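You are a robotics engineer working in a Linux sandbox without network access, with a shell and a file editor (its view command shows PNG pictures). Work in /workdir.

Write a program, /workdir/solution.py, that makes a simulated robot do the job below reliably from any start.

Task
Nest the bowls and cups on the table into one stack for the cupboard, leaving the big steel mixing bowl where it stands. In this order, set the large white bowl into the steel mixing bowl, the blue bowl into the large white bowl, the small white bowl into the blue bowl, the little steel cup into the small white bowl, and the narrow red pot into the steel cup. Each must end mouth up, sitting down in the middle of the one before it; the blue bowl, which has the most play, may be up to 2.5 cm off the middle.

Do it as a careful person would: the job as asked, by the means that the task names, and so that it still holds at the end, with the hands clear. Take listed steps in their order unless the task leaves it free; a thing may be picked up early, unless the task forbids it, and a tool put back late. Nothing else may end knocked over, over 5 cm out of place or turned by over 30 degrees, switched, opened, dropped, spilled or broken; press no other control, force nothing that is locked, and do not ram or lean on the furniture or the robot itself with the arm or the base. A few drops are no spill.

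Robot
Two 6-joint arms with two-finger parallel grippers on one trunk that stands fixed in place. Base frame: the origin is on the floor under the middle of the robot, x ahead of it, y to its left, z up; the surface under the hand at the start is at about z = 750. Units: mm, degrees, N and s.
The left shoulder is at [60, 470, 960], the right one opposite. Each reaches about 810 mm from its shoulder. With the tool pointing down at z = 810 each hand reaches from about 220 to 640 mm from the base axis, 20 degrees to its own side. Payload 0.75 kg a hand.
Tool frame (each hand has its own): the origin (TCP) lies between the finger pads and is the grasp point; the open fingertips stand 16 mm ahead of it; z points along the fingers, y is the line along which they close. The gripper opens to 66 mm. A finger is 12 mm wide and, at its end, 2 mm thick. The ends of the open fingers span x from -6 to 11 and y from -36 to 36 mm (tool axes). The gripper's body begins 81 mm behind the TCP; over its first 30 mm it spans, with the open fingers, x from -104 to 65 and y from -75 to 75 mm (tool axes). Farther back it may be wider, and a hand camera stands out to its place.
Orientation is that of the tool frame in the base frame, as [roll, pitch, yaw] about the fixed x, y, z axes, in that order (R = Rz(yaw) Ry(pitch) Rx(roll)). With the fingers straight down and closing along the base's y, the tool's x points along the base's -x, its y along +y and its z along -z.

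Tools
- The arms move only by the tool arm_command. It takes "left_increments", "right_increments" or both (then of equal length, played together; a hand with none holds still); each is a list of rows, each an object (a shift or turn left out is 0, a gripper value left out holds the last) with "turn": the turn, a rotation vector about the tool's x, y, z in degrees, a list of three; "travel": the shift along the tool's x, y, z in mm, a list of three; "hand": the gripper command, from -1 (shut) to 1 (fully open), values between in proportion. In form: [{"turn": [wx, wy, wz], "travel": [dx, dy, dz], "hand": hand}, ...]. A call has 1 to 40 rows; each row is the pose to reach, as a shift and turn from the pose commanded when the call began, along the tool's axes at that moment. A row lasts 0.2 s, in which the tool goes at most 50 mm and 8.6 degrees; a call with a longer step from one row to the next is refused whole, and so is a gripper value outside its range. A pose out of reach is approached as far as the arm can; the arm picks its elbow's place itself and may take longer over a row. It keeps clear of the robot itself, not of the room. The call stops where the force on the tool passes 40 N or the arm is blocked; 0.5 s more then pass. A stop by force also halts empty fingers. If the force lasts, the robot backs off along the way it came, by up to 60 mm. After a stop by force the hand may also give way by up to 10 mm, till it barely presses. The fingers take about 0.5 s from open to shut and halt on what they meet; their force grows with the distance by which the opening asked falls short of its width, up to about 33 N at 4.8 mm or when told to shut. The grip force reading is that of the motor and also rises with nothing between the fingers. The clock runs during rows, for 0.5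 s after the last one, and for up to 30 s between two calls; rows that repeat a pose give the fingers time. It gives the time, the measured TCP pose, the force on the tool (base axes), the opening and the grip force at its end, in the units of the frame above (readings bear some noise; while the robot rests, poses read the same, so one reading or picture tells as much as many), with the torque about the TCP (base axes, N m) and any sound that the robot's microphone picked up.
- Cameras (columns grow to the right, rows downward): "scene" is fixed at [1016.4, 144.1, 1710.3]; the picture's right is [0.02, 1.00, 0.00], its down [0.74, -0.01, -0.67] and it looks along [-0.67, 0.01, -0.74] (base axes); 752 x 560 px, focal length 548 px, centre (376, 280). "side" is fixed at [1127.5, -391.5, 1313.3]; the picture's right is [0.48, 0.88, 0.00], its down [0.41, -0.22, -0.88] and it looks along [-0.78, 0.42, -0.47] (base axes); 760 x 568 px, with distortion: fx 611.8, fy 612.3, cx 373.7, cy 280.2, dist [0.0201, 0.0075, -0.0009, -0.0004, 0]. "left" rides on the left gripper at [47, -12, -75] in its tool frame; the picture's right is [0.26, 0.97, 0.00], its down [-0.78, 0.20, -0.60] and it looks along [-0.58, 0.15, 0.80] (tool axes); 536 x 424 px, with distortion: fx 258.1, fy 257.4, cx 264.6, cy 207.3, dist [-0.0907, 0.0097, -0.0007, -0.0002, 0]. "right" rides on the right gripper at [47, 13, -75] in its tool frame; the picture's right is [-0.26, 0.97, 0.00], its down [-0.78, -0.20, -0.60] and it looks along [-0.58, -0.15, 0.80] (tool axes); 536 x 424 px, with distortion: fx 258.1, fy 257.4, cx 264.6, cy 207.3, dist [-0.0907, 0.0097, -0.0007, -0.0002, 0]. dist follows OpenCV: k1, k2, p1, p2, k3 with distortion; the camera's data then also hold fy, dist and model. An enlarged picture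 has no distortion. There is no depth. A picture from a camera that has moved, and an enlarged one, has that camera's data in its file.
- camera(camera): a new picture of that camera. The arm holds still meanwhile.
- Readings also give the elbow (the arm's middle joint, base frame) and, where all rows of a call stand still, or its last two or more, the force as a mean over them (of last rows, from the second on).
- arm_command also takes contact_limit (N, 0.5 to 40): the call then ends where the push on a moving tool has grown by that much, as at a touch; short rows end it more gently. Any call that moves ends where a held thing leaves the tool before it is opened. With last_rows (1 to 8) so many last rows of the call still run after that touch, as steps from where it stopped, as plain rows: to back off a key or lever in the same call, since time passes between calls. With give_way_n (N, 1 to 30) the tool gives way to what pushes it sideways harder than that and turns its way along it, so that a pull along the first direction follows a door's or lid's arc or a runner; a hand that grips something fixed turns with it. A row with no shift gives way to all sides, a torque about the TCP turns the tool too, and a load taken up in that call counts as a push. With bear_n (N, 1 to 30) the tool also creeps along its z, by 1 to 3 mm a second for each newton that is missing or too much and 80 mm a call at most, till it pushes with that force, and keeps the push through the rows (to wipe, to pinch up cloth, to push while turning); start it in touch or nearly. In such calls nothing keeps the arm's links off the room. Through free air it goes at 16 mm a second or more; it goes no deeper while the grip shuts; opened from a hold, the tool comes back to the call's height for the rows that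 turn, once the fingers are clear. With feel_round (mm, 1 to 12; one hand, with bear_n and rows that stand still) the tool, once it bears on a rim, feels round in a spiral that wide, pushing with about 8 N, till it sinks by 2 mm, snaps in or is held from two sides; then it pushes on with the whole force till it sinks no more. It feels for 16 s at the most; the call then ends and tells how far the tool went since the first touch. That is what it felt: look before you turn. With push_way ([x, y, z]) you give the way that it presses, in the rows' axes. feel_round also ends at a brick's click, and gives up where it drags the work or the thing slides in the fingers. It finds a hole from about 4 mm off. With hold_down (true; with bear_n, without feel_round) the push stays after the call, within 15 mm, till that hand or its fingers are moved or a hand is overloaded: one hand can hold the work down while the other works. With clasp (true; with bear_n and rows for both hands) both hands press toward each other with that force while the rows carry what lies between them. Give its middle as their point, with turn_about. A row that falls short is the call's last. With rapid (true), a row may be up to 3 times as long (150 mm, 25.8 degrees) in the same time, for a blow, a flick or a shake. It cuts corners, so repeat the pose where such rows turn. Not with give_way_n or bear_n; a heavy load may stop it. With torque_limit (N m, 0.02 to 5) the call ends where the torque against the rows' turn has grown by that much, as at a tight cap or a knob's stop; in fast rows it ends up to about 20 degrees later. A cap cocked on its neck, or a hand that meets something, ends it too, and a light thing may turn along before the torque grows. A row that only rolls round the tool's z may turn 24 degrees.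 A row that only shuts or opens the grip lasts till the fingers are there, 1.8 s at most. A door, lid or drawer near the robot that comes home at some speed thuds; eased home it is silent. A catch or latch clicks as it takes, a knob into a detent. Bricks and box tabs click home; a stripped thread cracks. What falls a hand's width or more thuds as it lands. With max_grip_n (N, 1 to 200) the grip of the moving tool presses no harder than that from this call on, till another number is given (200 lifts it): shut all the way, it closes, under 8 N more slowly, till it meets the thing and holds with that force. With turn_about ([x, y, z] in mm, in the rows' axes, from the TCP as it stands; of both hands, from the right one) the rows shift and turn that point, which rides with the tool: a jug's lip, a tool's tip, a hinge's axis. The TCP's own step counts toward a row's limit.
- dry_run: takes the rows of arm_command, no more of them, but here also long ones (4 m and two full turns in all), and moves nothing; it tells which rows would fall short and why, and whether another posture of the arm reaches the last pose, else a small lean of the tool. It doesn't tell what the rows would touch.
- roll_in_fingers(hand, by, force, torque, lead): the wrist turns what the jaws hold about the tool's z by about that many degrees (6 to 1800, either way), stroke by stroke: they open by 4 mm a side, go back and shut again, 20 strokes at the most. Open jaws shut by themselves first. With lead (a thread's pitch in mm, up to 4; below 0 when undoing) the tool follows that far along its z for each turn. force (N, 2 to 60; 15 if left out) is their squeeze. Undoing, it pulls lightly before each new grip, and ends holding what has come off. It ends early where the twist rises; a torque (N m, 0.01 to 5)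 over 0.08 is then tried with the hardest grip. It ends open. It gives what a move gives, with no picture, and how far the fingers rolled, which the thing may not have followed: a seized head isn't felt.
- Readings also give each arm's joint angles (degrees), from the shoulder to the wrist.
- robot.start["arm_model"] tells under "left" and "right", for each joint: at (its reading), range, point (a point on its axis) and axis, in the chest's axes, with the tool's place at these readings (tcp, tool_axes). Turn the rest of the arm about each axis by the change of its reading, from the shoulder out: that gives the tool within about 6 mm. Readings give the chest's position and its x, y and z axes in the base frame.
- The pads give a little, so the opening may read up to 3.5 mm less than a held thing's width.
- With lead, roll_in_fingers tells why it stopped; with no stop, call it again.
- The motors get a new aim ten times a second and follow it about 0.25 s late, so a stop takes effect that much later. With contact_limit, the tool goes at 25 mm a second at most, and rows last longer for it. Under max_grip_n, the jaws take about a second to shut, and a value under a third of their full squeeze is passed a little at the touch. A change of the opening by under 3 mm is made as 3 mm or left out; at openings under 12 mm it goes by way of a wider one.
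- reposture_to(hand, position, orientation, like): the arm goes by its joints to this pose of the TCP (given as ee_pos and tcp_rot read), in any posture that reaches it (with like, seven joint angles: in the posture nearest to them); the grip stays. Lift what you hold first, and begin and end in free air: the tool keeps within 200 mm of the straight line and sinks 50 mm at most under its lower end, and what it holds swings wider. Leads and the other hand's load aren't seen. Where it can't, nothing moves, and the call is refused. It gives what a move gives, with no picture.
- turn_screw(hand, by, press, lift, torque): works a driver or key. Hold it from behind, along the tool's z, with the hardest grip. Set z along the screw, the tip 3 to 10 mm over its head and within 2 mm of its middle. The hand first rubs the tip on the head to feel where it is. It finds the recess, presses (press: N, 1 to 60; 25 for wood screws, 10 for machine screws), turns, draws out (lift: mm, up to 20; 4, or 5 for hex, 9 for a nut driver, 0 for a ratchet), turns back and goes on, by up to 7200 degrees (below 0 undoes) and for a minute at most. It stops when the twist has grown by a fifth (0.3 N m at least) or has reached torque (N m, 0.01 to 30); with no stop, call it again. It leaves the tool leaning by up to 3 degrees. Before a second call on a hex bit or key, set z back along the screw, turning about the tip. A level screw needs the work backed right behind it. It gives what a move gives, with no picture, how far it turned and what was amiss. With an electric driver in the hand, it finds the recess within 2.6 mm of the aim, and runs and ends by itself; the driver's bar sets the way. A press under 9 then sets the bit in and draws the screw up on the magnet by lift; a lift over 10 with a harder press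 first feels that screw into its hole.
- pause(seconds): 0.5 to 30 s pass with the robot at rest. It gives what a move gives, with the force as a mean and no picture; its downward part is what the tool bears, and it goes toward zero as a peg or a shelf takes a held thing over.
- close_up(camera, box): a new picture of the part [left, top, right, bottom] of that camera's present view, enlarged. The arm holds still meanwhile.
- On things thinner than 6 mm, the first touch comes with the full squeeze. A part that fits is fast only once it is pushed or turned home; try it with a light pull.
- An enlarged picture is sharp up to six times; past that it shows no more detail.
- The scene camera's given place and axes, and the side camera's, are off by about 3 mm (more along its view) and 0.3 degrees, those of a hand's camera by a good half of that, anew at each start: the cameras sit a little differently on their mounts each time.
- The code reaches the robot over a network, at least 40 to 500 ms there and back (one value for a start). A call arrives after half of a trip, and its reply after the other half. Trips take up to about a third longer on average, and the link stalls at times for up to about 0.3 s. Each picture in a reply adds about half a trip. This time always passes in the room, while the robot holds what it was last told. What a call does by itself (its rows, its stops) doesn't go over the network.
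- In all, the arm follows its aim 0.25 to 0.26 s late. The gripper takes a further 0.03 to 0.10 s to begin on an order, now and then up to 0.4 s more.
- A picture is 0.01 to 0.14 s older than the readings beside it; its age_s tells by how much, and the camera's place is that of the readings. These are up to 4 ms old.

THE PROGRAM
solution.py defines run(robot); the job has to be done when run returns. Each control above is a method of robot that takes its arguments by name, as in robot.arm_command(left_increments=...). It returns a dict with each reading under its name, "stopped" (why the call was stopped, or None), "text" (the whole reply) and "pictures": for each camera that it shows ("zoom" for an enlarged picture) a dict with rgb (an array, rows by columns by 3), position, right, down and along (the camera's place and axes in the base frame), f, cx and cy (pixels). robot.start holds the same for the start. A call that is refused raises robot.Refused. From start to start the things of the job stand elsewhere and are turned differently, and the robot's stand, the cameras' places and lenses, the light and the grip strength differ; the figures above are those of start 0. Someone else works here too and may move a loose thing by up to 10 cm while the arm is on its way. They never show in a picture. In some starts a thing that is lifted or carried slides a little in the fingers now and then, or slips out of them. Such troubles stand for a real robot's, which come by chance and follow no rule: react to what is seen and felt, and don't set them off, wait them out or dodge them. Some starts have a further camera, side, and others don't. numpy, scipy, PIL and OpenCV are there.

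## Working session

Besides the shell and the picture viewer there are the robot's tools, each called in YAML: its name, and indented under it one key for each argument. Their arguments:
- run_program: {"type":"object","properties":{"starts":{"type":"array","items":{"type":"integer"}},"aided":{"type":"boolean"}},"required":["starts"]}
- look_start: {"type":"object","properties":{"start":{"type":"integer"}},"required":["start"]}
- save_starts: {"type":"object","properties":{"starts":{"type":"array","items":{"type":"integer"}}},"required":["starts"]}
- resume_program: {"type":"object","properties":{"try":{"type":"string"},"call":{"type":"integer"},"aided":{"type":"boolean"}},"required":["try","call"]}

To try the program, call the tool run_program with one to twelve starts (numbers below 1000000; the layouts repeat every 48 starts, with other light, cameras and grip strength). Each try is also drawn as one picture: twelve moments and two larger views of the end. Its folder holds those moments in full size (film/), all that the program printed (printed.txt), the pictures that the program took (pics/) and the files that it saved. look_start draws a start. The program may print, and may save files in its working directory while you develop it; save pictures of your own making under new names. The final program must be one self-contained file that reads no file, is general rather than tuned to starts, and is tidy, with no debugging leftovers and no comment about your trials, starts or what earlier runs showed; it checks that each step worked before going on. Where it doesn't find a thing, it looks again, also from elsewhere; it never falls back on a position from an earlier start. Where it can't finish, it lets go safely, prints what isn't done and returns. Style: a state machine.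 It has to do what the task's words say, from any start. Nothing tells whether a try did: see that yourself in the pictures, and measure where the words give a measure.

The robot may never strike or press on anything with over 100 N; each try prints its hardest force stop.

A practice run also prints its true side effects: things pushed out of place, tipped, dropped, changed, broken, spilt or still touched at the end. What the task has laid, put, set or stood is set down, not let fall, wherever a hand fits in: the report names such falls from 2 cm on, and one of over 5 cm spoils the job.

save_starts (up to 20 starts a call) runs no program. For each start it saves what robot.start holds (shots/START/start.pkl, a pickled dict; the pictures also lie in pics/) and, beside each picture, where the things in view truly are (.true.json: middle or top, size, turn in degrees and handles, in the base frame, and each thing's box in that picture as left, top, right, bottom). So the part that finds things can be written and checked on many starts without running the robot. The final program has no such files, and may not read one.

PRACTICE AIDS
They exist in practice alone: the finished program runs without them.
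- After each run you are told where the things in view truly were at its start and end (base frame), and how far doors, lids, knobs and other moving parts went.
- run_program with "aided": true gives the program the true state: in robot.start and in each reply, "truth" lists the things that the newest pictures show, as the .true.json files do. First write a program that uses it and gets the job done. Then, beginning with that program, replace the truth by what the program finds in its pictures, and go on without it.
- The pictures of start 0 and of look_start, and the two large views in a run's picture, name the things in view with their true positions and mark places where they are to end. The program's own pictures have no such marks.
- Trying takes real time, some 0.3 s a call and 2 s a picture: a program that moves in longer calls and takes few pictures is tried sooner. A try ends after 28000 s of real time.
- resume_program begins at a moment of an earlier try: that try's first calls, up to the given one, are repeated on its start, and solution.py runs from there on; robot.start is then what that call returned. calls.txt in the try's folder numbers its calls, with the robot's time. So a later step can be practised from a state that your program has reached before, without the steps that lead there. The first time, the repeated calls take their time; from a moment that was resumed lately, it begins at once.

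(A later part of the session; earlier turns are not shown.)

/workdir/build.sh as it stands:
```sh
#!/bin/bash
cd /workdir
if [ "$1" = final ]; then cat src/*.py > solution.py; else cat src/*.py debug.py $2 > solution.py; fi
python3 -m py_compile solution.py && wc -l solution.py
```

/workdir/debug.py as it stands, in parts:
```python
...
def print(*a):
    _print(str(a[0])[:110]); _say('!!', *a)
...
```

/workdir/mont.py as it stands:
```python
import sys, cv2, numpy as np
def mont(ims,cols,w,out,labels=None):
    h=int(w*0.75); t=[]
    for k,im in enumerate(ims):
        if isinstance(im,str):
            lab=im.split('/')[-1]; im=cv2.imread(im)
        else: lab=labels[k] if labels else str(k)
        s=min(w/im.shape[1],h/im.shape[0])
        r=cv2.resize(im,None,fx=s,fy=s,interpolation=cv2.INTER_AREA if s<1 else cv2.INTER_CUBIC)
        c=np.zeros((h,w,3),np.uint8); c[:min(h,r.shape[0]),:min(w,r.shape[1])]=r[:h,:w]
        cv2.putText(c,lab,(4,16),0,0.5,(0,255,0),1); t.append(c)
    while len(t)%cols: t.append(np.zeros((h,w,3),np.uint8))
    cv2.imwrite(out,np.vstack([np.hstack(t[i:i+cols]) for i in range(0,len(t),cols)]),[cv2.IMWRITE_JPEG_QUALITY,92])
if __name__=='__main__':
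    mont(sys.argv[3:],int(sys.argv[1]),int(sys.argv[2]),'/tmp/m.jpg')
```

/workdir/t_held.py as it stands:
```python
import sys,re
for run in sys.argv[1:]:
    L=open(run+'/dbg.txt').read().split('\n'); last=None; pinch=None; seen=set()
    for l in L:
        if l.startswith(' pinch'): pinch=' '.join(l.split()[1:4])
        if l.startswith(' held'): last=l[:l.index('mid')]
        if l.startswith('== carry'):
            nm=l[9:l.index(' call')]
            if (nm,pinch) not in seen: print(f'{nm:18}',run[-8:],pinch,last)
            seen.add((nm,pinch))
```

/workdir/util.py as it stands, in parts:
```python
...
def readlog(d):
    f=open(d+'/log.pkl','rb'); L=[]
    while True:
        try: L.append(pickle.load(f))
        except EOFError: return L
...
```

```bash
cd /workdir && ./build.sh
```

```text
1412 solution.py
```

run_program:
  starts: [74,40,28,6,7,8,10,11]
  aided: true

```text
start 74: the program ran to its end; ended at 333 s after 159 calls; force stops 0; side effects: none; picture: runs/017_start74/film.png
truly, at the start (base frame, mm): serving bowl middle [620.0, 260.0, 808.0], turned -90.0 degrees; mixing bowl top [580.0, 0.0, 754.0], turned -90.0 degrees; fruit bowl middle [600.0, -250.0, 786.0], turned -90.0 degrees; serving bowl top [620.0, 260.0, 761.0], turned -90.0 degrees; cereal bowl middle [400.0, 210.0, 785.0], turned -90.0 degrees; fruit bowl top [600.0, -250.0, 761.0], turned -90.0 degrees; dosing cup middle [398.0, -4.0, 788.0], turned -3.0 degrees; bowl top [400.0, 210.0, 761.0], turned -90.0 degrees; spoon pot middle [331.0, -252.0, 793.0], turned -36.0 degrees; grinder cup top [398.0, -4.0, 754.0], turned -3.0 degrees; steel mixing bowl middle [580.0, 0.0, 812.0], turned -90.0 degrees
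truly, at the end (base frame, mm): serving bowl middle [580.0, -2.0, 812.0], turned -81.0 degrees; fruit bowl middle [585.0, -6.0, 801.0], turned -48.0 degrees; cereal bowl middle [589.0, -4.0, 810.0], turned 172.0 degrees; dosing cup middle [590.0, -5.0, 832.0], turned -15.0 degrees; bowl top [589.0, -4.0, 787.0], turned 172.0 degrees; spoon pot middle [588.0, -5.0, 843.0], turned 137.0 degrees; grinder cup top [587.0, -2.0, 799.0], turned -15.0 degrees
Done: all five are nested in the steel mixing bowl

start 40: the program ran to its end; ended at 313 s after 150 calls; force stops 0; side effects: none; picture: runs/017_start40/film.png
truly, at the start (base frame, mm): serving bowl middle [570.0, 310.0, 808.0], turned -90.0 degrees; mixing bowl top [530.0, 50.0, 754.0], turned -90.0 degrees; fruit bowl middle [550.0, -200.0, 786.0], turned -90.0 degrees; serving bowl top [570.0, 310.0, 761.0], turned -90.0 degrees; cereal bowl middle [350.0, 260.0, 785.0], turned -90.0 degrees; fruit bowl top [550.0, -200.0, 761.0], turned -90.0 degrees; dosing cup middle [325.0, 76.0, 788.0], turned -63.0 degrees; bowl top [350.0, 260.0, 761.0], turned -90.0 degrees; spoon pot middle [296.0, -156.0, 793.0], turned 71.0 degrees; grinder cup top [325.0, 76.0, 754.0], turned -63.0 degrees; steel mixing bowl middle [530.0, 50.0, 812.0], turned -90.0 degrees
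truly, at the end (base frame, mm): serving bowl middle [531.0, 49.0, 812.0], turned -127.0 degrees; fruit bowl middle [536.0, 42.0, 801.0], turned -46.0 degrees; cereal bowl middle [539.0, 41.0, 810.0], turned -127.0 degrees; dosing cup middle [539.0, 42.0, 832.0], turned -39.0 degrees; spoon pot middle [540.0, 41.0, 843.0], turned 135.0 degrees
Done: all five are nested in the steel mixing bowl

start 28: the program ran to its end; ended at 90 s after 45 calls; force stops 10, the hardest at 40 N; side effects: serving bowl is still touched; picture: runs/017_start28/film.png
truly, at the start (base frame, mm): serving bowl middle [570.0, 210.0, 808.0], turned -90.0 degrees; mixing bowl top [530.0, -50.0, 754.0], turned -90.0 degrees; fruit bowl middle [550.0, -300.0, 786.0], turned -90.0 degrees; serving bowl top [570.0, 210.0, 761.0], turned -90.0 degrees; cereal bowl middle [302.0, 101.0, 785.0], turned -8.0 degrees; fruit bowl top [550.0, -300.0, 761.0], turned -90.0 degrees; dosing cup middle [307.0, -27.0, 788.0], turned 173.0 degrees; bowl top [302.0, 101.0, 761.0], turned -8.0 degrees; spoon pot middle [288.0, -210.0, 793.0], turned 16.0 degrees; grinder cup top [307.0, -27.0, 754.0], turned 173.0 degrees; steel mixing bowl middle [530.0, -50.0, 812.0], turned -90.0 degrees
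truly, at the end (base frame, mm): serving bowl middle [515.0, -43.0, 834.0], turned -96.0 degrees; mixing bowl top [530.0, -50.0, 754.0], turned -90.0 degrees; fruit bowl middle [550.0, -300.0, 786.0], turned -90.0 degrees; serving bowl top [513.0, -32.0, 788.0], turned -96.0 degrees; cereal bowl middle [302.0, 101.0, 785.0], turned -8.0 degrees; fruit bowl top [550.0, -300.0, 761.0], turned -90.0 degrees; dosing cup middle [307.0, -27.0, 788.0], turned 173.0 degrees; bowl top [302.0, 101.0, 761.0], turned -8.0 degrees; spoon pot middle [288.0, -210.0, 793.0], turned 16.0 degrees; grinder cup top [307.0, -27.0, 754.0], turned 173.0 degrees; steel mixing bowl middle [530.0, -50.0, 812.0], turned -90.0 degrees; salt shaker middle [890.0, -40.0, 785.0], turned -90.0 degrees; pepper shaker middle [890.0, -85.0, 785.0], turned -90.0 degrees; succulent middle [910.0, 80.0, 802.0], turned -90.0 degrees; lid middle [900.0, -140.0, 893.0], turned -90.0 degrees; hot sauce bottle middle [900.0, -140.0, 824.0], turned -90.0 degrees
lower: stopped in row 5 (left hand): the force on the tool passed its limit at 40 N (the readings are from aft
lift: stopped in row 4 (left hand): the force on the tool passed its limit at 40 N (the readings are from afte
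lift: stopped in row 5 (left hand): the force on the tool passed its limit at 40 N (the readings are from afte
put_back: stopped in row 3 (left hand): the force on the tool passed its limit at 40 N (the readings are from 
lift: stopped in row 5 (left hand): the force on the tool passed its limit at 40 N (the readings are from afte
lift: stopped in row 4 (left hand): the force on the tool passed its limit at 40 N (the readings are from afte
put_back: stopped in row 4 (left hand): the force on the tool passed its limit at 40 N (the readings are from 
lift: stopped in row 3 (left hand): the force on the tool passed its limit at 40 N (the readings are from afte
lift: stopped in row 4 (left hand): the force on the tool passed its limit at 40 N (the readings are from afte
give_up: stopped in row 5 (left hand): the force on the tool passed its limit at 40 N (the readings are from a
Not done: not in the stack: large white bowl, blue bowl, small white bowl, steel cup, red pot

start 6: the program ran to its end; ended at 313 s after 169 calls; force stops 0; side effects: none; picture: runs/017_start6/film.png
truly, at the start (base frame, mm): serving bowl middle [520.0, 260.0, 808.0], turned -90.0 degrees; mixing bowl top [480.0, 0.0, 754.0], turned -90.0 degrees; fruit bowl middle [500.0, -250.0, 786.0], turned -90.0 degrees; serving bowl top [520.0, 260.0, 761.0], turned -90.0 degrees; cereal bowl middle [259.0, 323.0, 785.0], turned -84.0 degrees; fruit bowl top [500.0, -250.0, 761.0], turned -90.0 degrees; dosing cup middle [250.0, -91.0, 788.0], turned -164.0 degrees; bowl top [259.0, 323.0, 761.0], turned -84.0 degrees; spoon pot middle [252.0, -344.0, 793.0], turned 91.0 degrees; grinder cup top [250.0, -91.0, 754.0], turned -164.0 degrees; steel mixing bowl middle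 [480.0, 0.0, 812.0], turned -90.0 degrees
truly, at the end (base frame, mm): serving bowl middle [480.0, -5.0, 812.0], turned -103.0 degrees; fruit bowl middle [484.0, -4.0, 801.0], turned -73.0 degrees; cereal bowl middle [486.0, -2.0, 810.0], turned 147.0 degrees; dosing cup middle [485.0, -2.0, 832.0], turned -122.0 degrees; bowl top [486.0, -2.0, 787.0], turned 147.0 degrees; spoon pot middle [486.0, -1.0, 843.0], turned -124.0 degrees; grinder cup top [487.0, 1.0, 798.0], turned -122.0 degrees
approach: the red pot is not where it was
Done: all five are nested in the steel mixing bowl

start 7: the program ran to its end; ended at 351 s after 184 calls; force stops 0; side effects: none; picture: runs/017_start7/film.png
truly, at the start (base frame, mm): serving bowl middle [520.0, 260.0, 808.0], turned -90.0 degrees; mixing bowl top [480.0, 0.0, 754.0], turned -90.0 degrees; fruit bowl middle [500.0, -250.0, 786.0], turned -90.0 degrees; serving bowl top [520.0, 260.0, 761.0], turned -90.0 degrees; cereal bowl middle [267.0, 233.0, 785.0], turned -92.0 degrees; fruit bowl top [500.0, -250.0, 761.0], turned -90.0 degrees; dosing cup middle [266.0, 39.0, 788.0], turned 18.0 degrees; bowl top [267.0, 233.0, 761.0], turned -92.0 degrees; spoon pot middle [253.0, -156.0, 793.0], turned 60.0 degrees; grinder cup top [266.0, 39.0, 754.0], turned 18.0 degrees; steel mixing bowl middle [480.0, 0.0, 812.0], turned -90.0 degrees
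truly, at the end (base frame, mm): serving bowl middle [481.0, -1.0, 812.0], turned -104.0 degrees; fruit bowl middle [486.0, 3.0, 801.0], turned -76.0 degrees; cereal bowl middle [490.0, 3.0, 810.0], turned 145.0 degrees; dosing cup middle [489.0, 3.0, 832.0], turned -22.0 degrees; bowl top [490.0, 3.0, 787.0], turned 145.0 degrees; spoon pot middle [489.0, 4.0, 844.0], turned 125.0 degrees; grinder cup top [493.0, 2.0, 798.0], turned -22.0 degrees
lift: stopped in row 8 (left hand): the held thing left the tool; the commanded pose is now the measured one
Done: all five are nested in the steel mixing bowl

start 8: the program ran to its end; ended at 334 s after 167 calls; force stops 0; side effects: none; picture: runs/017_start8/film.png
truly, at the start (base frame, mm): serving bowl middle [520.0, 310.0, 808.0], turned -90.0 degrees; mixing bowl top [480.0, 50.0, 754.0], turned -90.0 degrees; fruit bowl middle [500.0, -200.0, 786.0], turned -90.0 degrees; serving bowl top [520.0, 310.0, 761.0], turned -90.0 degrees; cereal bowl middle [264.0, 273.0, 785.0], turned 176.0 degrees; fruit bowl top [500.0, -200.0, 761.0], turned -90.0 degrees; dosing cup middle [262.0, 78.0, 788.0], turned -50.0 degrees; bowl top [264.0, 273.0, 761.0], turned 176.0 degrees; spoon pot middle [236.0, -234.0, 793.0], turned -17.0 degrees; grinder cup top [262.0, 78.0, 754.0], turned -50.0 degrees; steel mixing bowl middle [480.0, 50.0, 812.0], turned -90.0 degrees
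truly, at the end (base frame, mm): serving bowl middle [478.0, 47.0, 812.0], turned -108.0 degrees; mixing bowl top [480.0, 50.0, 754.0], turned -90.0 degrees; fruit bowl middle [487.0, 51.0, 801.0], turned -74.0 degrees; cereal bowl middle [489.0, 53.0, 810.0], turned -166.0 degrees; fruit bowl top [487.0, 51.0, 776.0], turned -74.0 degrees; dosing cup middle [489.0, 52.0, 832.0], turned -17.0 degrees; bowl top [489.0, 53.0, 787.0], turned -166.0 degrees; spoon pot middle [491.0, 53.0, 843.0], turned 5.0 degrees; grinder cup top [489.0, 55.0, 799.0], turned -17.0 degrees
lower: the blue bowl does not hang as it should
Done: all five are nested in the steel mixing bowl

start 10: the program ran to its end; ended at 379 s after 185 calls; force stops 6, the hardest at 40 N; side effects: none; picture: runs/017_start10/film.png
truly, at the start (base frame, mm): serving bowl middle [570.0, 260.0, 808.0], turned -90.0 degrees; mixing bowl top [530.0, 0.0, 754.0], turned -90.0 degrees; fruit bowl middle [550.0, -250.0, 786.0], turned -90.0 degrees; serving bowl top [570.0, 260.0, 761.0], turned -90.0 degrees; cereal bowl middle [301.0, 215.0, 785.0], turned 8.0 degrees; fruit bowl top [550.0, -250.0, 761.0], turned -90.0 degrees; dosing cup middle [303.0, -39.0, 788.0], turned -57.0 degrees; bowl top [301.0, 215.0, 761.0], turned 8.0 degrees; spoon pot middle [329.0, -210.0, 793.0], turned 70.0 degrees; grinder cup top [303.0, -39.0, 754.0], turned -57.0 degrees; steel mixing bowl middle [530.0, 0.0, 812.0], turned -90.0 degrees
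truly, at the end (base frame, mm): serving bowl middle [532.0, 0.0, 812.0], turned -104.0 degrees; mixing bowl top [532.0, -1.0, 754.0], turned -90.0 degrees; fruit bowl middle [533.0, 0.0, 801.0], turned -70.0 degrees; serving bowl top [532.0, 0.0, 765.0], turned -104.0 degrees; cereal bowl middle [536.0, 3.0, 811.0], turned 39.0 degrees; fruit bowl top [533.0, 0.0, 776.0], turned -70.0 degrees; dosing cup middle [536.0, 2.0, 832.0], turned -73.0 degrees; bowl top [536.0, 3.0, 787.0], turned 39.0 degrees; spoon pot middle [536.0, 4.0, 843.0], turned -162.0 degrees; grinder cup top [538.0, 5.0, 798.0], turned -73.0 degrees
lower: stopped in row 4 (right hand): the force on the tool passed its limit at 40 N (the readings are from af
lower: stopped in row 5 (right hand): the force on the tool passed its limit at 40 N (the readings are from af
lift: stopped in row 3 (right hand): the force on the tool passed its limit at 40 N (the readings are from aft
put_back: stopped in row 3 (right hand): the force on the tool passed its limit at 40 N (the readings are from
lift: stopped in row 3 (right hand): the force on the tool passed its limit at 40 N (the readings are from aft
inspect: stopped in row 10 (right hand): the force on the tool passed its limit at 40 N (the readings are from
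Done: all five are nested in the steel mixing bowl

start 11: the program ran to its end; ended at 440 s after 188 calls; force stops 0; side effects: grinder cup tipped; picture: runs/017_start11/film.png
truly, at the start (base frame, mm): serving bowl middle [520.0, 260.0, 808.0], turned -90.0 degrees; mixing bowl top [480.0, 0.0, 754.0], turned -90.0 degrees; fruit bowl middle [500.0, -250.0, 786.0], turned -90.0 degrees; serving bowl top [520.0, 260.0, 761.0], turned -90.0 degrees; cereal bowl middle [253.0, 252.0, 785.0], turned -87.0 degrees; fruit bowl top [500.0, -250.0, 761.0], turned -90.0 degrees; dosing cup middle [234.0, 10.0, 788.0], turned 78.0 degrees; bowl top [253.0, 252.0, 761.0], turned -87.0 degrees; spoon pot middle [274.0, -206.0, 793.0], turned -64.0 degrees; grinder cup top [234.0, 10.0, 754.0], turned 78.0 degrees; steel mixing bowl middle [480.0, 0.0, 812.0], turned -90.0 degrees
truly, at the end (base frame, mm): serving bowl middle [479.0, -1.0, 812.0], turned -104.0 degrees; fruit bowl middle [478.0, -11.0, 801.0], turned -77.0 degrees; cereal bowl middle [477.0, -8.0, 811.0], turned -61.0 degrees; fruit bowl top [478.0, -11.0, 776.0], turned -77.0 degrees; dosing cup middle [326.0, -71.0, 786.0], turned 46.0 degrees; bowl top [477.0, -8.0, 787.0], turned -61.0 degrees; spoon pot middle [274.0, -206.0, 793.0], turned -64.0 degrees; grinder cup top [303.0, -47.0, 784.0], turned 46.0 degrees
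lift: stopped in row 10 (right hand): the held thing left the tool; the commanded pose is now the measured one
lift: stopped in row 9 (right hand): the held thing left the tool; the commanded pose is now the measured one
survey: the steel cup is nowhere to be seen
survey: the steel cup is nowhere to be seen
Not done: not in the stack: steel cup, red pot
```

```bash
cd /workdir; cut -c1-170 runs/017_start28/dbg.txt | grep -v "^!!" | sed -n 9,70p
```

```text
== choose large white bowl call 9 t=23.0
 pinch left 24 35 [-0.2 1. 0. ]
== approach large white bowl call 10 t=23.0
 11 go l [552. 320. 968.] [18. 17. 90. -3. 48. -148.] miss [-1.9 0.2 -1.4 0.1 0.1 0.3] F 17
 12 look l corr [1.7 4.3 -2.7 -0.5 -0.1 0.2] 0:0.3/0.67 1:0.6/1.00 3:0.4/1.00 0.3s
 13 go l [555. 318. 896.] [19. 22. 96. -5. 37. -146.] miss [0.7 -0.5 0.5 0.2 0.2 0.1] F 8
 14 look l corr [-0.5 -1.3 1. 0.5 -0.1 -0. ] 1:0.7/1.00 0.2s
 15 go l [557. 310. 846.] [19. 28. 97. -5. 30. -145.] miss [0.5 1.4 -0.4 0.4 0.3 -0.1] F 6
 16 look l corr [-0.5 -0.1 0.5 0. 0.1 -0. ] 1:0.2/1.00 0.1s
== grip large white bowl call 16 t=38.2
 18 look l corr [0. 0. 0. 0. 0. 0.] 1:0.1/1.00 0.1s
 held [-5.6 97. -5.9] [23.7 8.9] gap 4.3 mid [567.2 209.4 813.5] ax [0.2 3.7] err [0.2 -1.6 4.5] T.tilt 1 [-1. 1.]
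== lift large white bowl call 18 t=40.1
 19 go l [557. 306. 994.] [19. 17. 84. -3. 54. -146.] miss [-0. -1.4 -0.6 -0. 0.3 -0.5] F 18
 20 look l corr [0. 0. 0. 0. 0. 0.] 1:0.1/0.89 0.2s
 held [-12.5 98.7 -1.5] [22.4 13.6] gap 4.6 mid [562.2 209.3 954. ] ax [0.4 -1.1] err [-0.8 -5.7 13. ] T.tilt 9 [1. -10.]
 21 afar 0.8/0.48 mid [558.7 225.9 935.6] ax [1.1 -8.5] err [-4.3 10.9 -5.4] T.tilt 9 [1. -10.]
== carry large white bowl call 21 t=44.0
 22 go l [509. 44. 1013.] [49. 39. 45. -18. 67. -110.] miss [-0.7 -2.6 4. -0.4 -0.4 -0.5] F 6
 setting 18 9.0 0
== lower large white bowl call 22 t=51.5
 24 look l corr [0. 0. 0. 0. 0. 0.] 0:0.3/0.13 1:0.3/1.00 0.4s
 held [-17.6 95.9 11.8] [20.3 20.2] gap 4.6 mid [525.6 -49.8 970.5] ax [-5.4 -2. ] err [-1.4 13.2 -8.5] T.tilt 6 [-5. -1.]
 25 go l [519. 39. 916.] [49. 50. 42. -18. 68. -110.] miss [1.8 1.9 -0.5 0. -0.3 0.3] F 12
 26 look l corr [0. 0. 0. 0. 0. 0.] 0:0.1/0.00 1:0.3/1.00 0.2s
 held [-17.7 95.7 11.8] [20.2 20.1] gap 4.6 mid [532.5 -51.9 863.6] ax [-0.4 -7.3] err [-1.5 14.1 -8.4] T.tilt 7 [0. -7.]
 27 afar 0.8/0.83 mid [532.6 -62.6 870.4] ax [0.2 -7.5] err [-1.4 3.4 -1.6] T.tilt 7 [0. -7.]
 TEXT 28 arm_command ['stopped in row 5 (left hand): the force on the tool passed its limit at 40 N (the readings are from after the stop); the commanded pose is now the 
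 28 go l [517. 36. 918.] [48. 50. 42. -17. 69. -111.] miss [-0. -0.4 1.5 2. 1.8 -0. ] F 10
== recover large white bowl call 28 t=61.4
== lift large white bowl call 29 t=63.2
 TEXT 30 arm_command ['stopped in row 4 (left hand): the force on the tool passed its limit at 40 N (the readings are from after the stop); the commanded pose is now the 
 30 go l [516. 36. 914.] [48. 51. 42. -17. 70. -112.] miss [6.1 -7.8 -95.4 5.3 4.2 -0.6] F 28
== recover large white bowl call 30 t=64.7
== lift large white bowl call 31 t=66.5
 TEXT 32 arm_command ['stopped in row 5 (left hand): the force on the tool passed its limit at 40 N (the readings are from after the stop); the commanded pose is now the 
 32 go l [515. 37. 912.] [48. 51. 42. -17. 70. -113.] miss [7.4 -8.1 -98.1 5.2 4.4 -0.5] F 27
== recover large white bowl call 32 t=68.1
== put_back large white bowl call 33 t=69.8
 TEXT 34 arm_command ['stopped in row 3 (left hand): the force on the tool passed its limit at 40 N (the readings are from after the stop); the commanded pose is now the 
 34 go l [515. 38. 909.] [48. 51. 42. -17. 70. -113.] miss [7.1 -8.2 -102.1 5.2 4.4 -0.6] F 24
== recover large white bowl call 34 t=71.6
== lift large white bowl call 35 t=73.3
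 TEXT 36 arm_command ['stopped in row 5 (left hand): the force on the tool passed its limit at 40 N (the readings are from after the stop); the commanded pose is now the 
 36 go l [514. 39. 907.] [48. 51. 42. -17. 71. -114.] miss [7.7 -8.4 -104.8 5.5 4.6 -0.5] F 23
== recover large white bowl call 36 t=75.0
== lift large white bowl call 37 t=76.8
 TEXT 38 arm_command ['stopped in row 4 (left hand): the force on the tool passed its limit at 40 N (the readings are from after the stop); the commanded pose is now the 
 38 go l [513. 40. 904.] [48. 51. 42. -18. 70. -114.] miss [7.9 -8.6 -108.8 5.5 4.5 -0.6] F 29
== recover large white bowl call 38 t=78.2
== put_back large white bowl call 39 t=80.0
 TEXT 40 arm_command ['stopped in row 4 (left hand): the force on the tool passed its limit at 40 N (the readings are from after the stop); the commanded pose is now the 
 40 go l [513. 40. 902.] [48. 51. 42. -18. 71. -115.] miss [8.4 -9.5 -111. 5.4 4.6 -0.5] F 19
== recover large white bowl call 40 t=81.8
== lift large white bowl call 41 t=83.6
 TEXT 42 arm_command ['stopped in row 3 (left hand): the force on the tool passed its limit at 40 N (the readings are from after the stop); the commanded pose is now the 
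 42 go l [512. 42. 898.] [48. 51. 43. -18. 71. -115.] miss [7.6 -8.5 -115.5 5.8 4.8 -0.5] F 16
== recover large white bowl call 42 t=85.0
== lift large white bowl call 43 t=86.7
 TEXT 44 arm_command ['stopped in row 4 (left hand): the force on the tool passed its limit at 40 N (the readings are from after the stop); the commanded pose is now the 
 44 go l [511. 42. 897.] [48. 52. 43. -18. 71. -116.] miss [8.6 -10.2 -117.6 5.7 4.7 -0.5] F 14
== give_up large white bowl call 44 t=88.2
```

View /workdir/runs/017_start28/film.png

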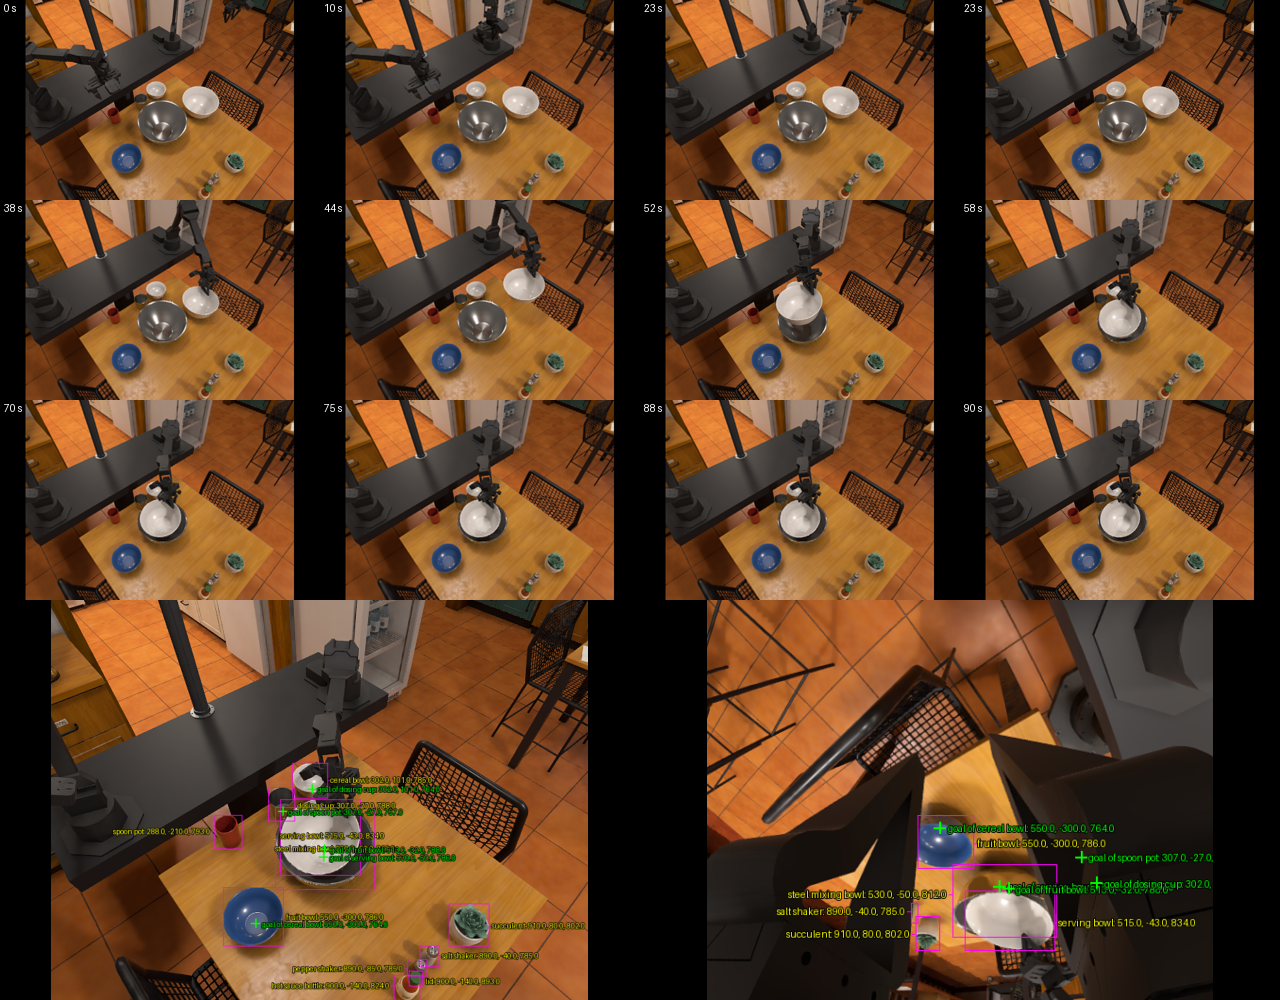

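```bash
cd /workdir && cat > /tmp/a.py <<'E'
import sys; sys.path.insert(0,'/workdir')
from dev import *
run,h,a,b=sys.argv[1],sys.argv[2],int(sys.argv[3]),int(sys.argv[4])
n=-1
for name,tag,k,o in readlog(run):
    if name=='state': continue
    n+=1
    if a<=n<=b and h+'_contact_force' in o:
        print(n,name,tag,o['clock'],np.array(o[h+'_joint angles']),'F',np.array(o[h+'_contact_force']),'T',np.array(o[h+'_torque']),len(k.get(h+'_increments',[])), (o['stopped'] or '')[:20])
        if n==a+2: print(o['text'])
E
python3 /tmp/a.py runs/017_start28 left 22 45; python3 /tmp/a.py runs/017_start28 left 28 30 | tail -30; cat t_force.py | head -40
```

```text
22 arm_command carry 51.5 [  49.2   39.4    0.    45.3  -18.3   67.  -110.1] F [ 2.1 -2.2 -4.6] T [0.64 0.14 0.01] 26 
25 arm_command lower 58.5 [  48.8   50.5    0.    41.2  -18.    67.8 -109.8] F [ 7.5 -8.4 -3.9] T [0.79 0.27 0.07] 18 
28 arm_command lower 61.4 [  48.3   50.5    0.    41.7  -17.4   69.5 -111.4] F [ 6.4 -8.   1.2] T [0.75 0.43 0.15] 10 stopped in row 5 (le
29 pause recover 63.2 [  48.4   50.5    0.    41.8  -17.4   69.4 -111.4] F [ 6.5 -7.6  2.9] T [0.78 0.45 0.16] 0 
30 arm_command lift 64.7 [  48.4   50.8    0.    41.9  -17.5   69.7 -112. ] F [-17.7  20.6  -7.5] T [ 0.24 -0.23 -0.07] 17 stopped in row 4 (le
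31 pause recover 66.5 [  48.4   50.8    0.    41.9  -17.5   69.7 -112. ] F [-17.4  21.1  -6.2] T [ 0.22 -0.23 -0.05] 0 
32 arm_command lift 68.1 [  48.4   51.1    0.    41.6  -17.5   70.1 -112.6] F [-17.6  19.7  -7.3] T [ 0.22 -0.25 -0.03] 18 stopped in row 5 (le
33 pause recover 69.8 [  48.4   51.1    0.    41.6  -17.5   70.2 -112.6] F [-19.3  21.3  -6.2] T [ 0.21 -0.23 -0.05] 0 
34 arm_command put_back 71.6 [  48.4   51.2    0.    41.8  -17.5   70.2 -113.2] F [-14.3  17.4  -6.8] T [ 0.19 -0.23 -0.07] 18 stopped in row 3 (le
35 pause recover 73.3 [  48.4   51.2    0.    41.8  -17.5   70.2 -113.2] F [-14.3  17.8  -6. ] T [ 0.18 -0.22 -0.08] 0 
36 arm_command lift 75.0 [  48.4   51.3    0.    41.8  -17.5   70.5 -113.7] F [-14.7  16.9  -5.8] T [ 0.27 -0.09 -0.05] 18 stopped in row 5 (le
37 pause recover 76.8 [  48.4   51.4    0.    41.8  -17.5   70.5 -113.7] F [-14.3  17.9  -5.9] T [ 0.28 -0.13 -0.05] 0 
38 arm_command lift 78.2 [  48.4   51.5    0.    42.1  -17.7   70.5 -114.2] F [-18.3  21.5  -6.6] T [ 0.21 -0.23 -0.1 ] 19 stopped in row 4 (le
39 pause recover 80.0 [  48.4   51.5    0.    42.1  -17.7   70.6 -114.2] F [-18.7  21.7  -7.2] T [ 0.2  -0.26 -0.03] 0 
40 arm_command put_back 81.8 [  48.4   51.5    0.    42.1  -17.6   70.7 -114.7] F [-11.6  13.7  -4.5] T [ 0.19 -0.24 -0.08] 20 stopped in row 4 (le
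41 pause recover 83.6 [  48.4   51.6    0.    42.1  -17.6   70.7 -114.7] F [-12.4  13.6  -4.4] T [ 0.21 -0.21 -0.05] 0 
42 arm_command lift 85.0 [  48.4   51.6    0.    42.8  -17.7   70.6 -115.1] F [-10.   11.8  -4.4] T [ 0.17 -0.23 -0.08] 20 stopped in row 3 (le
43 pause recover 86.7 [  48.4   51.6    0.    42.8  -17.7   70.6 -115.1] F [-9.5 12.3 -3.6] T [ 0.21 -0.21 -0.12] 0 
44 arm_command lift 88.2 [  48.5   51.6    0.    43.   -17.8   70.5 -115.6] F [-8.6 10.8 -3.9] T [ 0.16 -0.19 -0.09] 20 stopped in row 4 (le
45 arm_command put_back 90.2 [  48.5   51.6    0.    43.1  -17.8   70.9 -115.8] F [ 5.7 -6.   1.5] T [0.7  0.41 0.18] 20 stopped in row 5 (le
28 arm_command lower 61.4 [  48.3   50.5    0.    41.7  -17.4   69.5 -111.4] F [ 6.4 -8.   1.2] T [0.75 0.43 0.15] 10 stopped in row 5 (le
29 pause recover 63.2 [  48.4   50.5    0.    41.8  -17.4   69.4 -111.4] F [ 6.5 -7.6  2.9] T [0.78 0.45 0.16] 0 
30 arm_command lift 64.7 [  48.4   50.8    0.    41.9  -17.5   69.7 -112. ] F [-17.7  20.6  -7.5] T [ 0.24 -0.23 -0.07] 17 stopped in row 4 (le
clock: 64.7
left_ee_pos: [520.5, 35.3, 908.2]
left_tcp_rot: [170.3, -22.7, 18.0]
left_contact_force: [-17.7, 20.6, -7.5]
left_torque: [0.24, -0.23, -0.07]
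left_finger_gap: 4.6
left_finger_force: 32.9
left_joint angles: [48.4, 50.8, 0.0, 41.9, -17.5, 69.7, -112.0]
left_elbow: [239.0, 268.0, 1104.0]
right_ee_pos: [289.8, -553.8, 1084.9]
right_tcp_rot: [-174.8, 0.1, -110.0]
right_contact_force: [1.7, 1.1, 0.7]
right_torque: [-0.07, 0.1, -0.04]
right_finger_gap: 30.1
right_finger_force: 0.1
right_joint angles: [-20.1, -24.9, 0.0, 109.9, 0.0, 89.8, -90.1]
right_elbow: [-7.8, -444.9, 1256.9]
left joints allow a turn about the tool's z of: [60.0, -280.0]
chest position: [0.0, -0.1, 959.9]
chest axes: [[1.0, 0.0, -0.0001], [0.0, 1.0, 0.0], [0.0001, 0.0, 1.0]]
stops so far: 2, the hardest at 40 N
stopped in row 4 (left hand): the force on the tool passed its limit at 40 N (the readings are from after the stop); the commanded pose is now the measured one
from dev import *
rows=[]
for run in sys.argv[1:]:
    prev={}
    for i,(n,tag,k,o) in enumerate([r for r in readlog(run) if r[0]!='state']):
        for h in HANDS:
            if h+'_joint angles' in o:
                q=np.delete(o[h+'_joint angles'],2)
                if h+'_increments' in k and h in prev:
                    F=np.array(o[h+'_contact_force']); M=np.array(o[h+'_torque'])
                    R=Rot.from_euler('xyz',o[h+'_tcp_rot'],degrees=True).as_matrix(); T=pose(R,o[h+'_ee_pos'])
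                    if h=='left': m=np.diag([1,-1,1,1]); T=m@T@m; F=F*[1,-1,1]; M=M*[-1,1,-1]
                    j=inverse(T); J=np.array([motion_between(T,forward(j+0.01*e))*100 for e in np.eye(6)])
                    tau=J[:,:3]@F*57.3/1000+J[:,3:]@M
                    rows.append((run[-7:],i,tag,h[0],j,q-prev[h],F,tau))
                prev[h]=q
for r in sorted(rows,key=lambda r:r[4][2])[:45]:
    print(r[0],r[1],r[2],r[3],r[4][1:5].round(),r[5][1:3].round(1),round(np.linalg.norm(r[6])),r[7].round(1))
```

```bash
cd /workdir && cut -c1-150 runs/017_start10/dbg.txt | grep -v "^!!" | awk '/choose blue/{p=1} /choose small/{p=0} p' | grep -v "look\|STACK" | head -70
```

```text
== choose blue bowl call 39 t=75.1
 pinch right 18 25 [-0.3 -0.9 0. ]
== approach blue bowl call 39 t=75.1
 40 go r [525. -312. 945.] [18. 15. 94. 1. 50. -139.] miss [-0.8 1.1 -0.1 0. 0.1 -0.1] F 18
 42 go r [528. -313. 853.] [16. 23. 103. 2. 34. -141.] miss [1.6 -0.6 1.2 0.1 0. 0.2] F 8
 44 go r [529. -305. 811.] [17. 28. 103. 1. 28. -139.] miss [-0.1 -0.8 -0.1 0.1 0.1 0.1] F 8
== grip blue bowl call 45 t=87.2
 held [0.6 -65.7 8.7] [19.3 -12.7] gap 3.7 mid [554.5 -241.6 783.8] ax [1.7 -0.8] err [5.5 11.4 -2.2] T.tilt 0
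== lift blue bowl call 47 t=88.9
 48 go r [529. -303. 966.] [18. 14. 92. 1. 53. -139.] miss [-0.6 0.1 -0.6 -0. 0.2 0. ] F 14
 held [-1.2 -63. 12.3] [17.9 -15.9] gap 3.4 mid [553.4 -244.4 933. ] ax [2.1 2.7] err [4.4 11.6 -2. ] T.tilt 4 [2. 2.]
== carry blue bowl call 49 t=92.7
 50 go r [522. -48. 987.] [44. 40. 45. -9. 73. -133.] miss [-2.8 1.2 1.4 0.1 -0.1 0.3] F 22
 setting 25 15.0 0
== lower blue bowl call 50 t=99.1
 held [-1.5 -62.7 12.1] [17.6 -16.3] gap 3.4 mid [526.1 8.4 949.3] ax [-4.7 10.2] err [3.1 10.4 -0.7] T.tilt 12 [-5. 9.]
 53 go r [531. -44. 894.] [44. 51. 43. -9. 70. -133.] miss [0.7 -1.1 -1.7 -0.2 0.1 0.1] F 16
 held [-2.9 -61.8 13.3] [17.1 -16.9] gap 3.4 mid [534. 9.1 849.1] ax [-0.9 13.9] err [2. 8.1 1.1] T.tilt 14 [0. 14.]
 55 go r [534. -40. 859.] [44. 54. 42. -9. 68. -132.] miss [0.5 0.8 0.4 0.3 -0.3 -0.3] F 26
 held [-2.8 -61.9 13.5] [17.2 -16.8] gap 3.4 mid [535.2 14.2 813.9] ax [0.1 14. ] err [2.2 8.2 0.9] T.tilt 14 [0. 14.]
 57 afar 0.6/0.85 mid [535.4 12.7 814.2] ax [0.1 13.7] err [2.4 6.7 1.2] T.tilt 14 [0. 14.]
== release blue bowl call 57 t=108.4
 58 go r [533. -40. 854.] [44. 56. 40. -9. 70. -132.] miss [0.4 1. 3.3 -0.2 -0.1 0.2] F 26
 held [-2.7 -62.1 13.4] [17.2 -16.3] gap 3.4 mid [534.8 13.6 807.6] ax [0.3 14.5] err [2.8 6.6 0.6] T.tilt 15 [0. 14.]
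 61 go r [536. -40. 895.] [44. 53. 39. -9. 72. -133.] miss [1.7 0. 0.8 -0.1 -0.3 -0.1] F 20
== inspect small white bowl call 61 t=118.0
 62 go r [537. -41. 942.] [44. 48. 40. -9. 72. -133.] miss [1.5 -0.5 -2.7 -0.1 0.1 0.1] F 31
 63 go r [292. -548. 1087.] [-20. -25. 110. 0. 90. -90.] miss [0.5 0.6 2.8 -0. -0.4 -0. ] F 15
```

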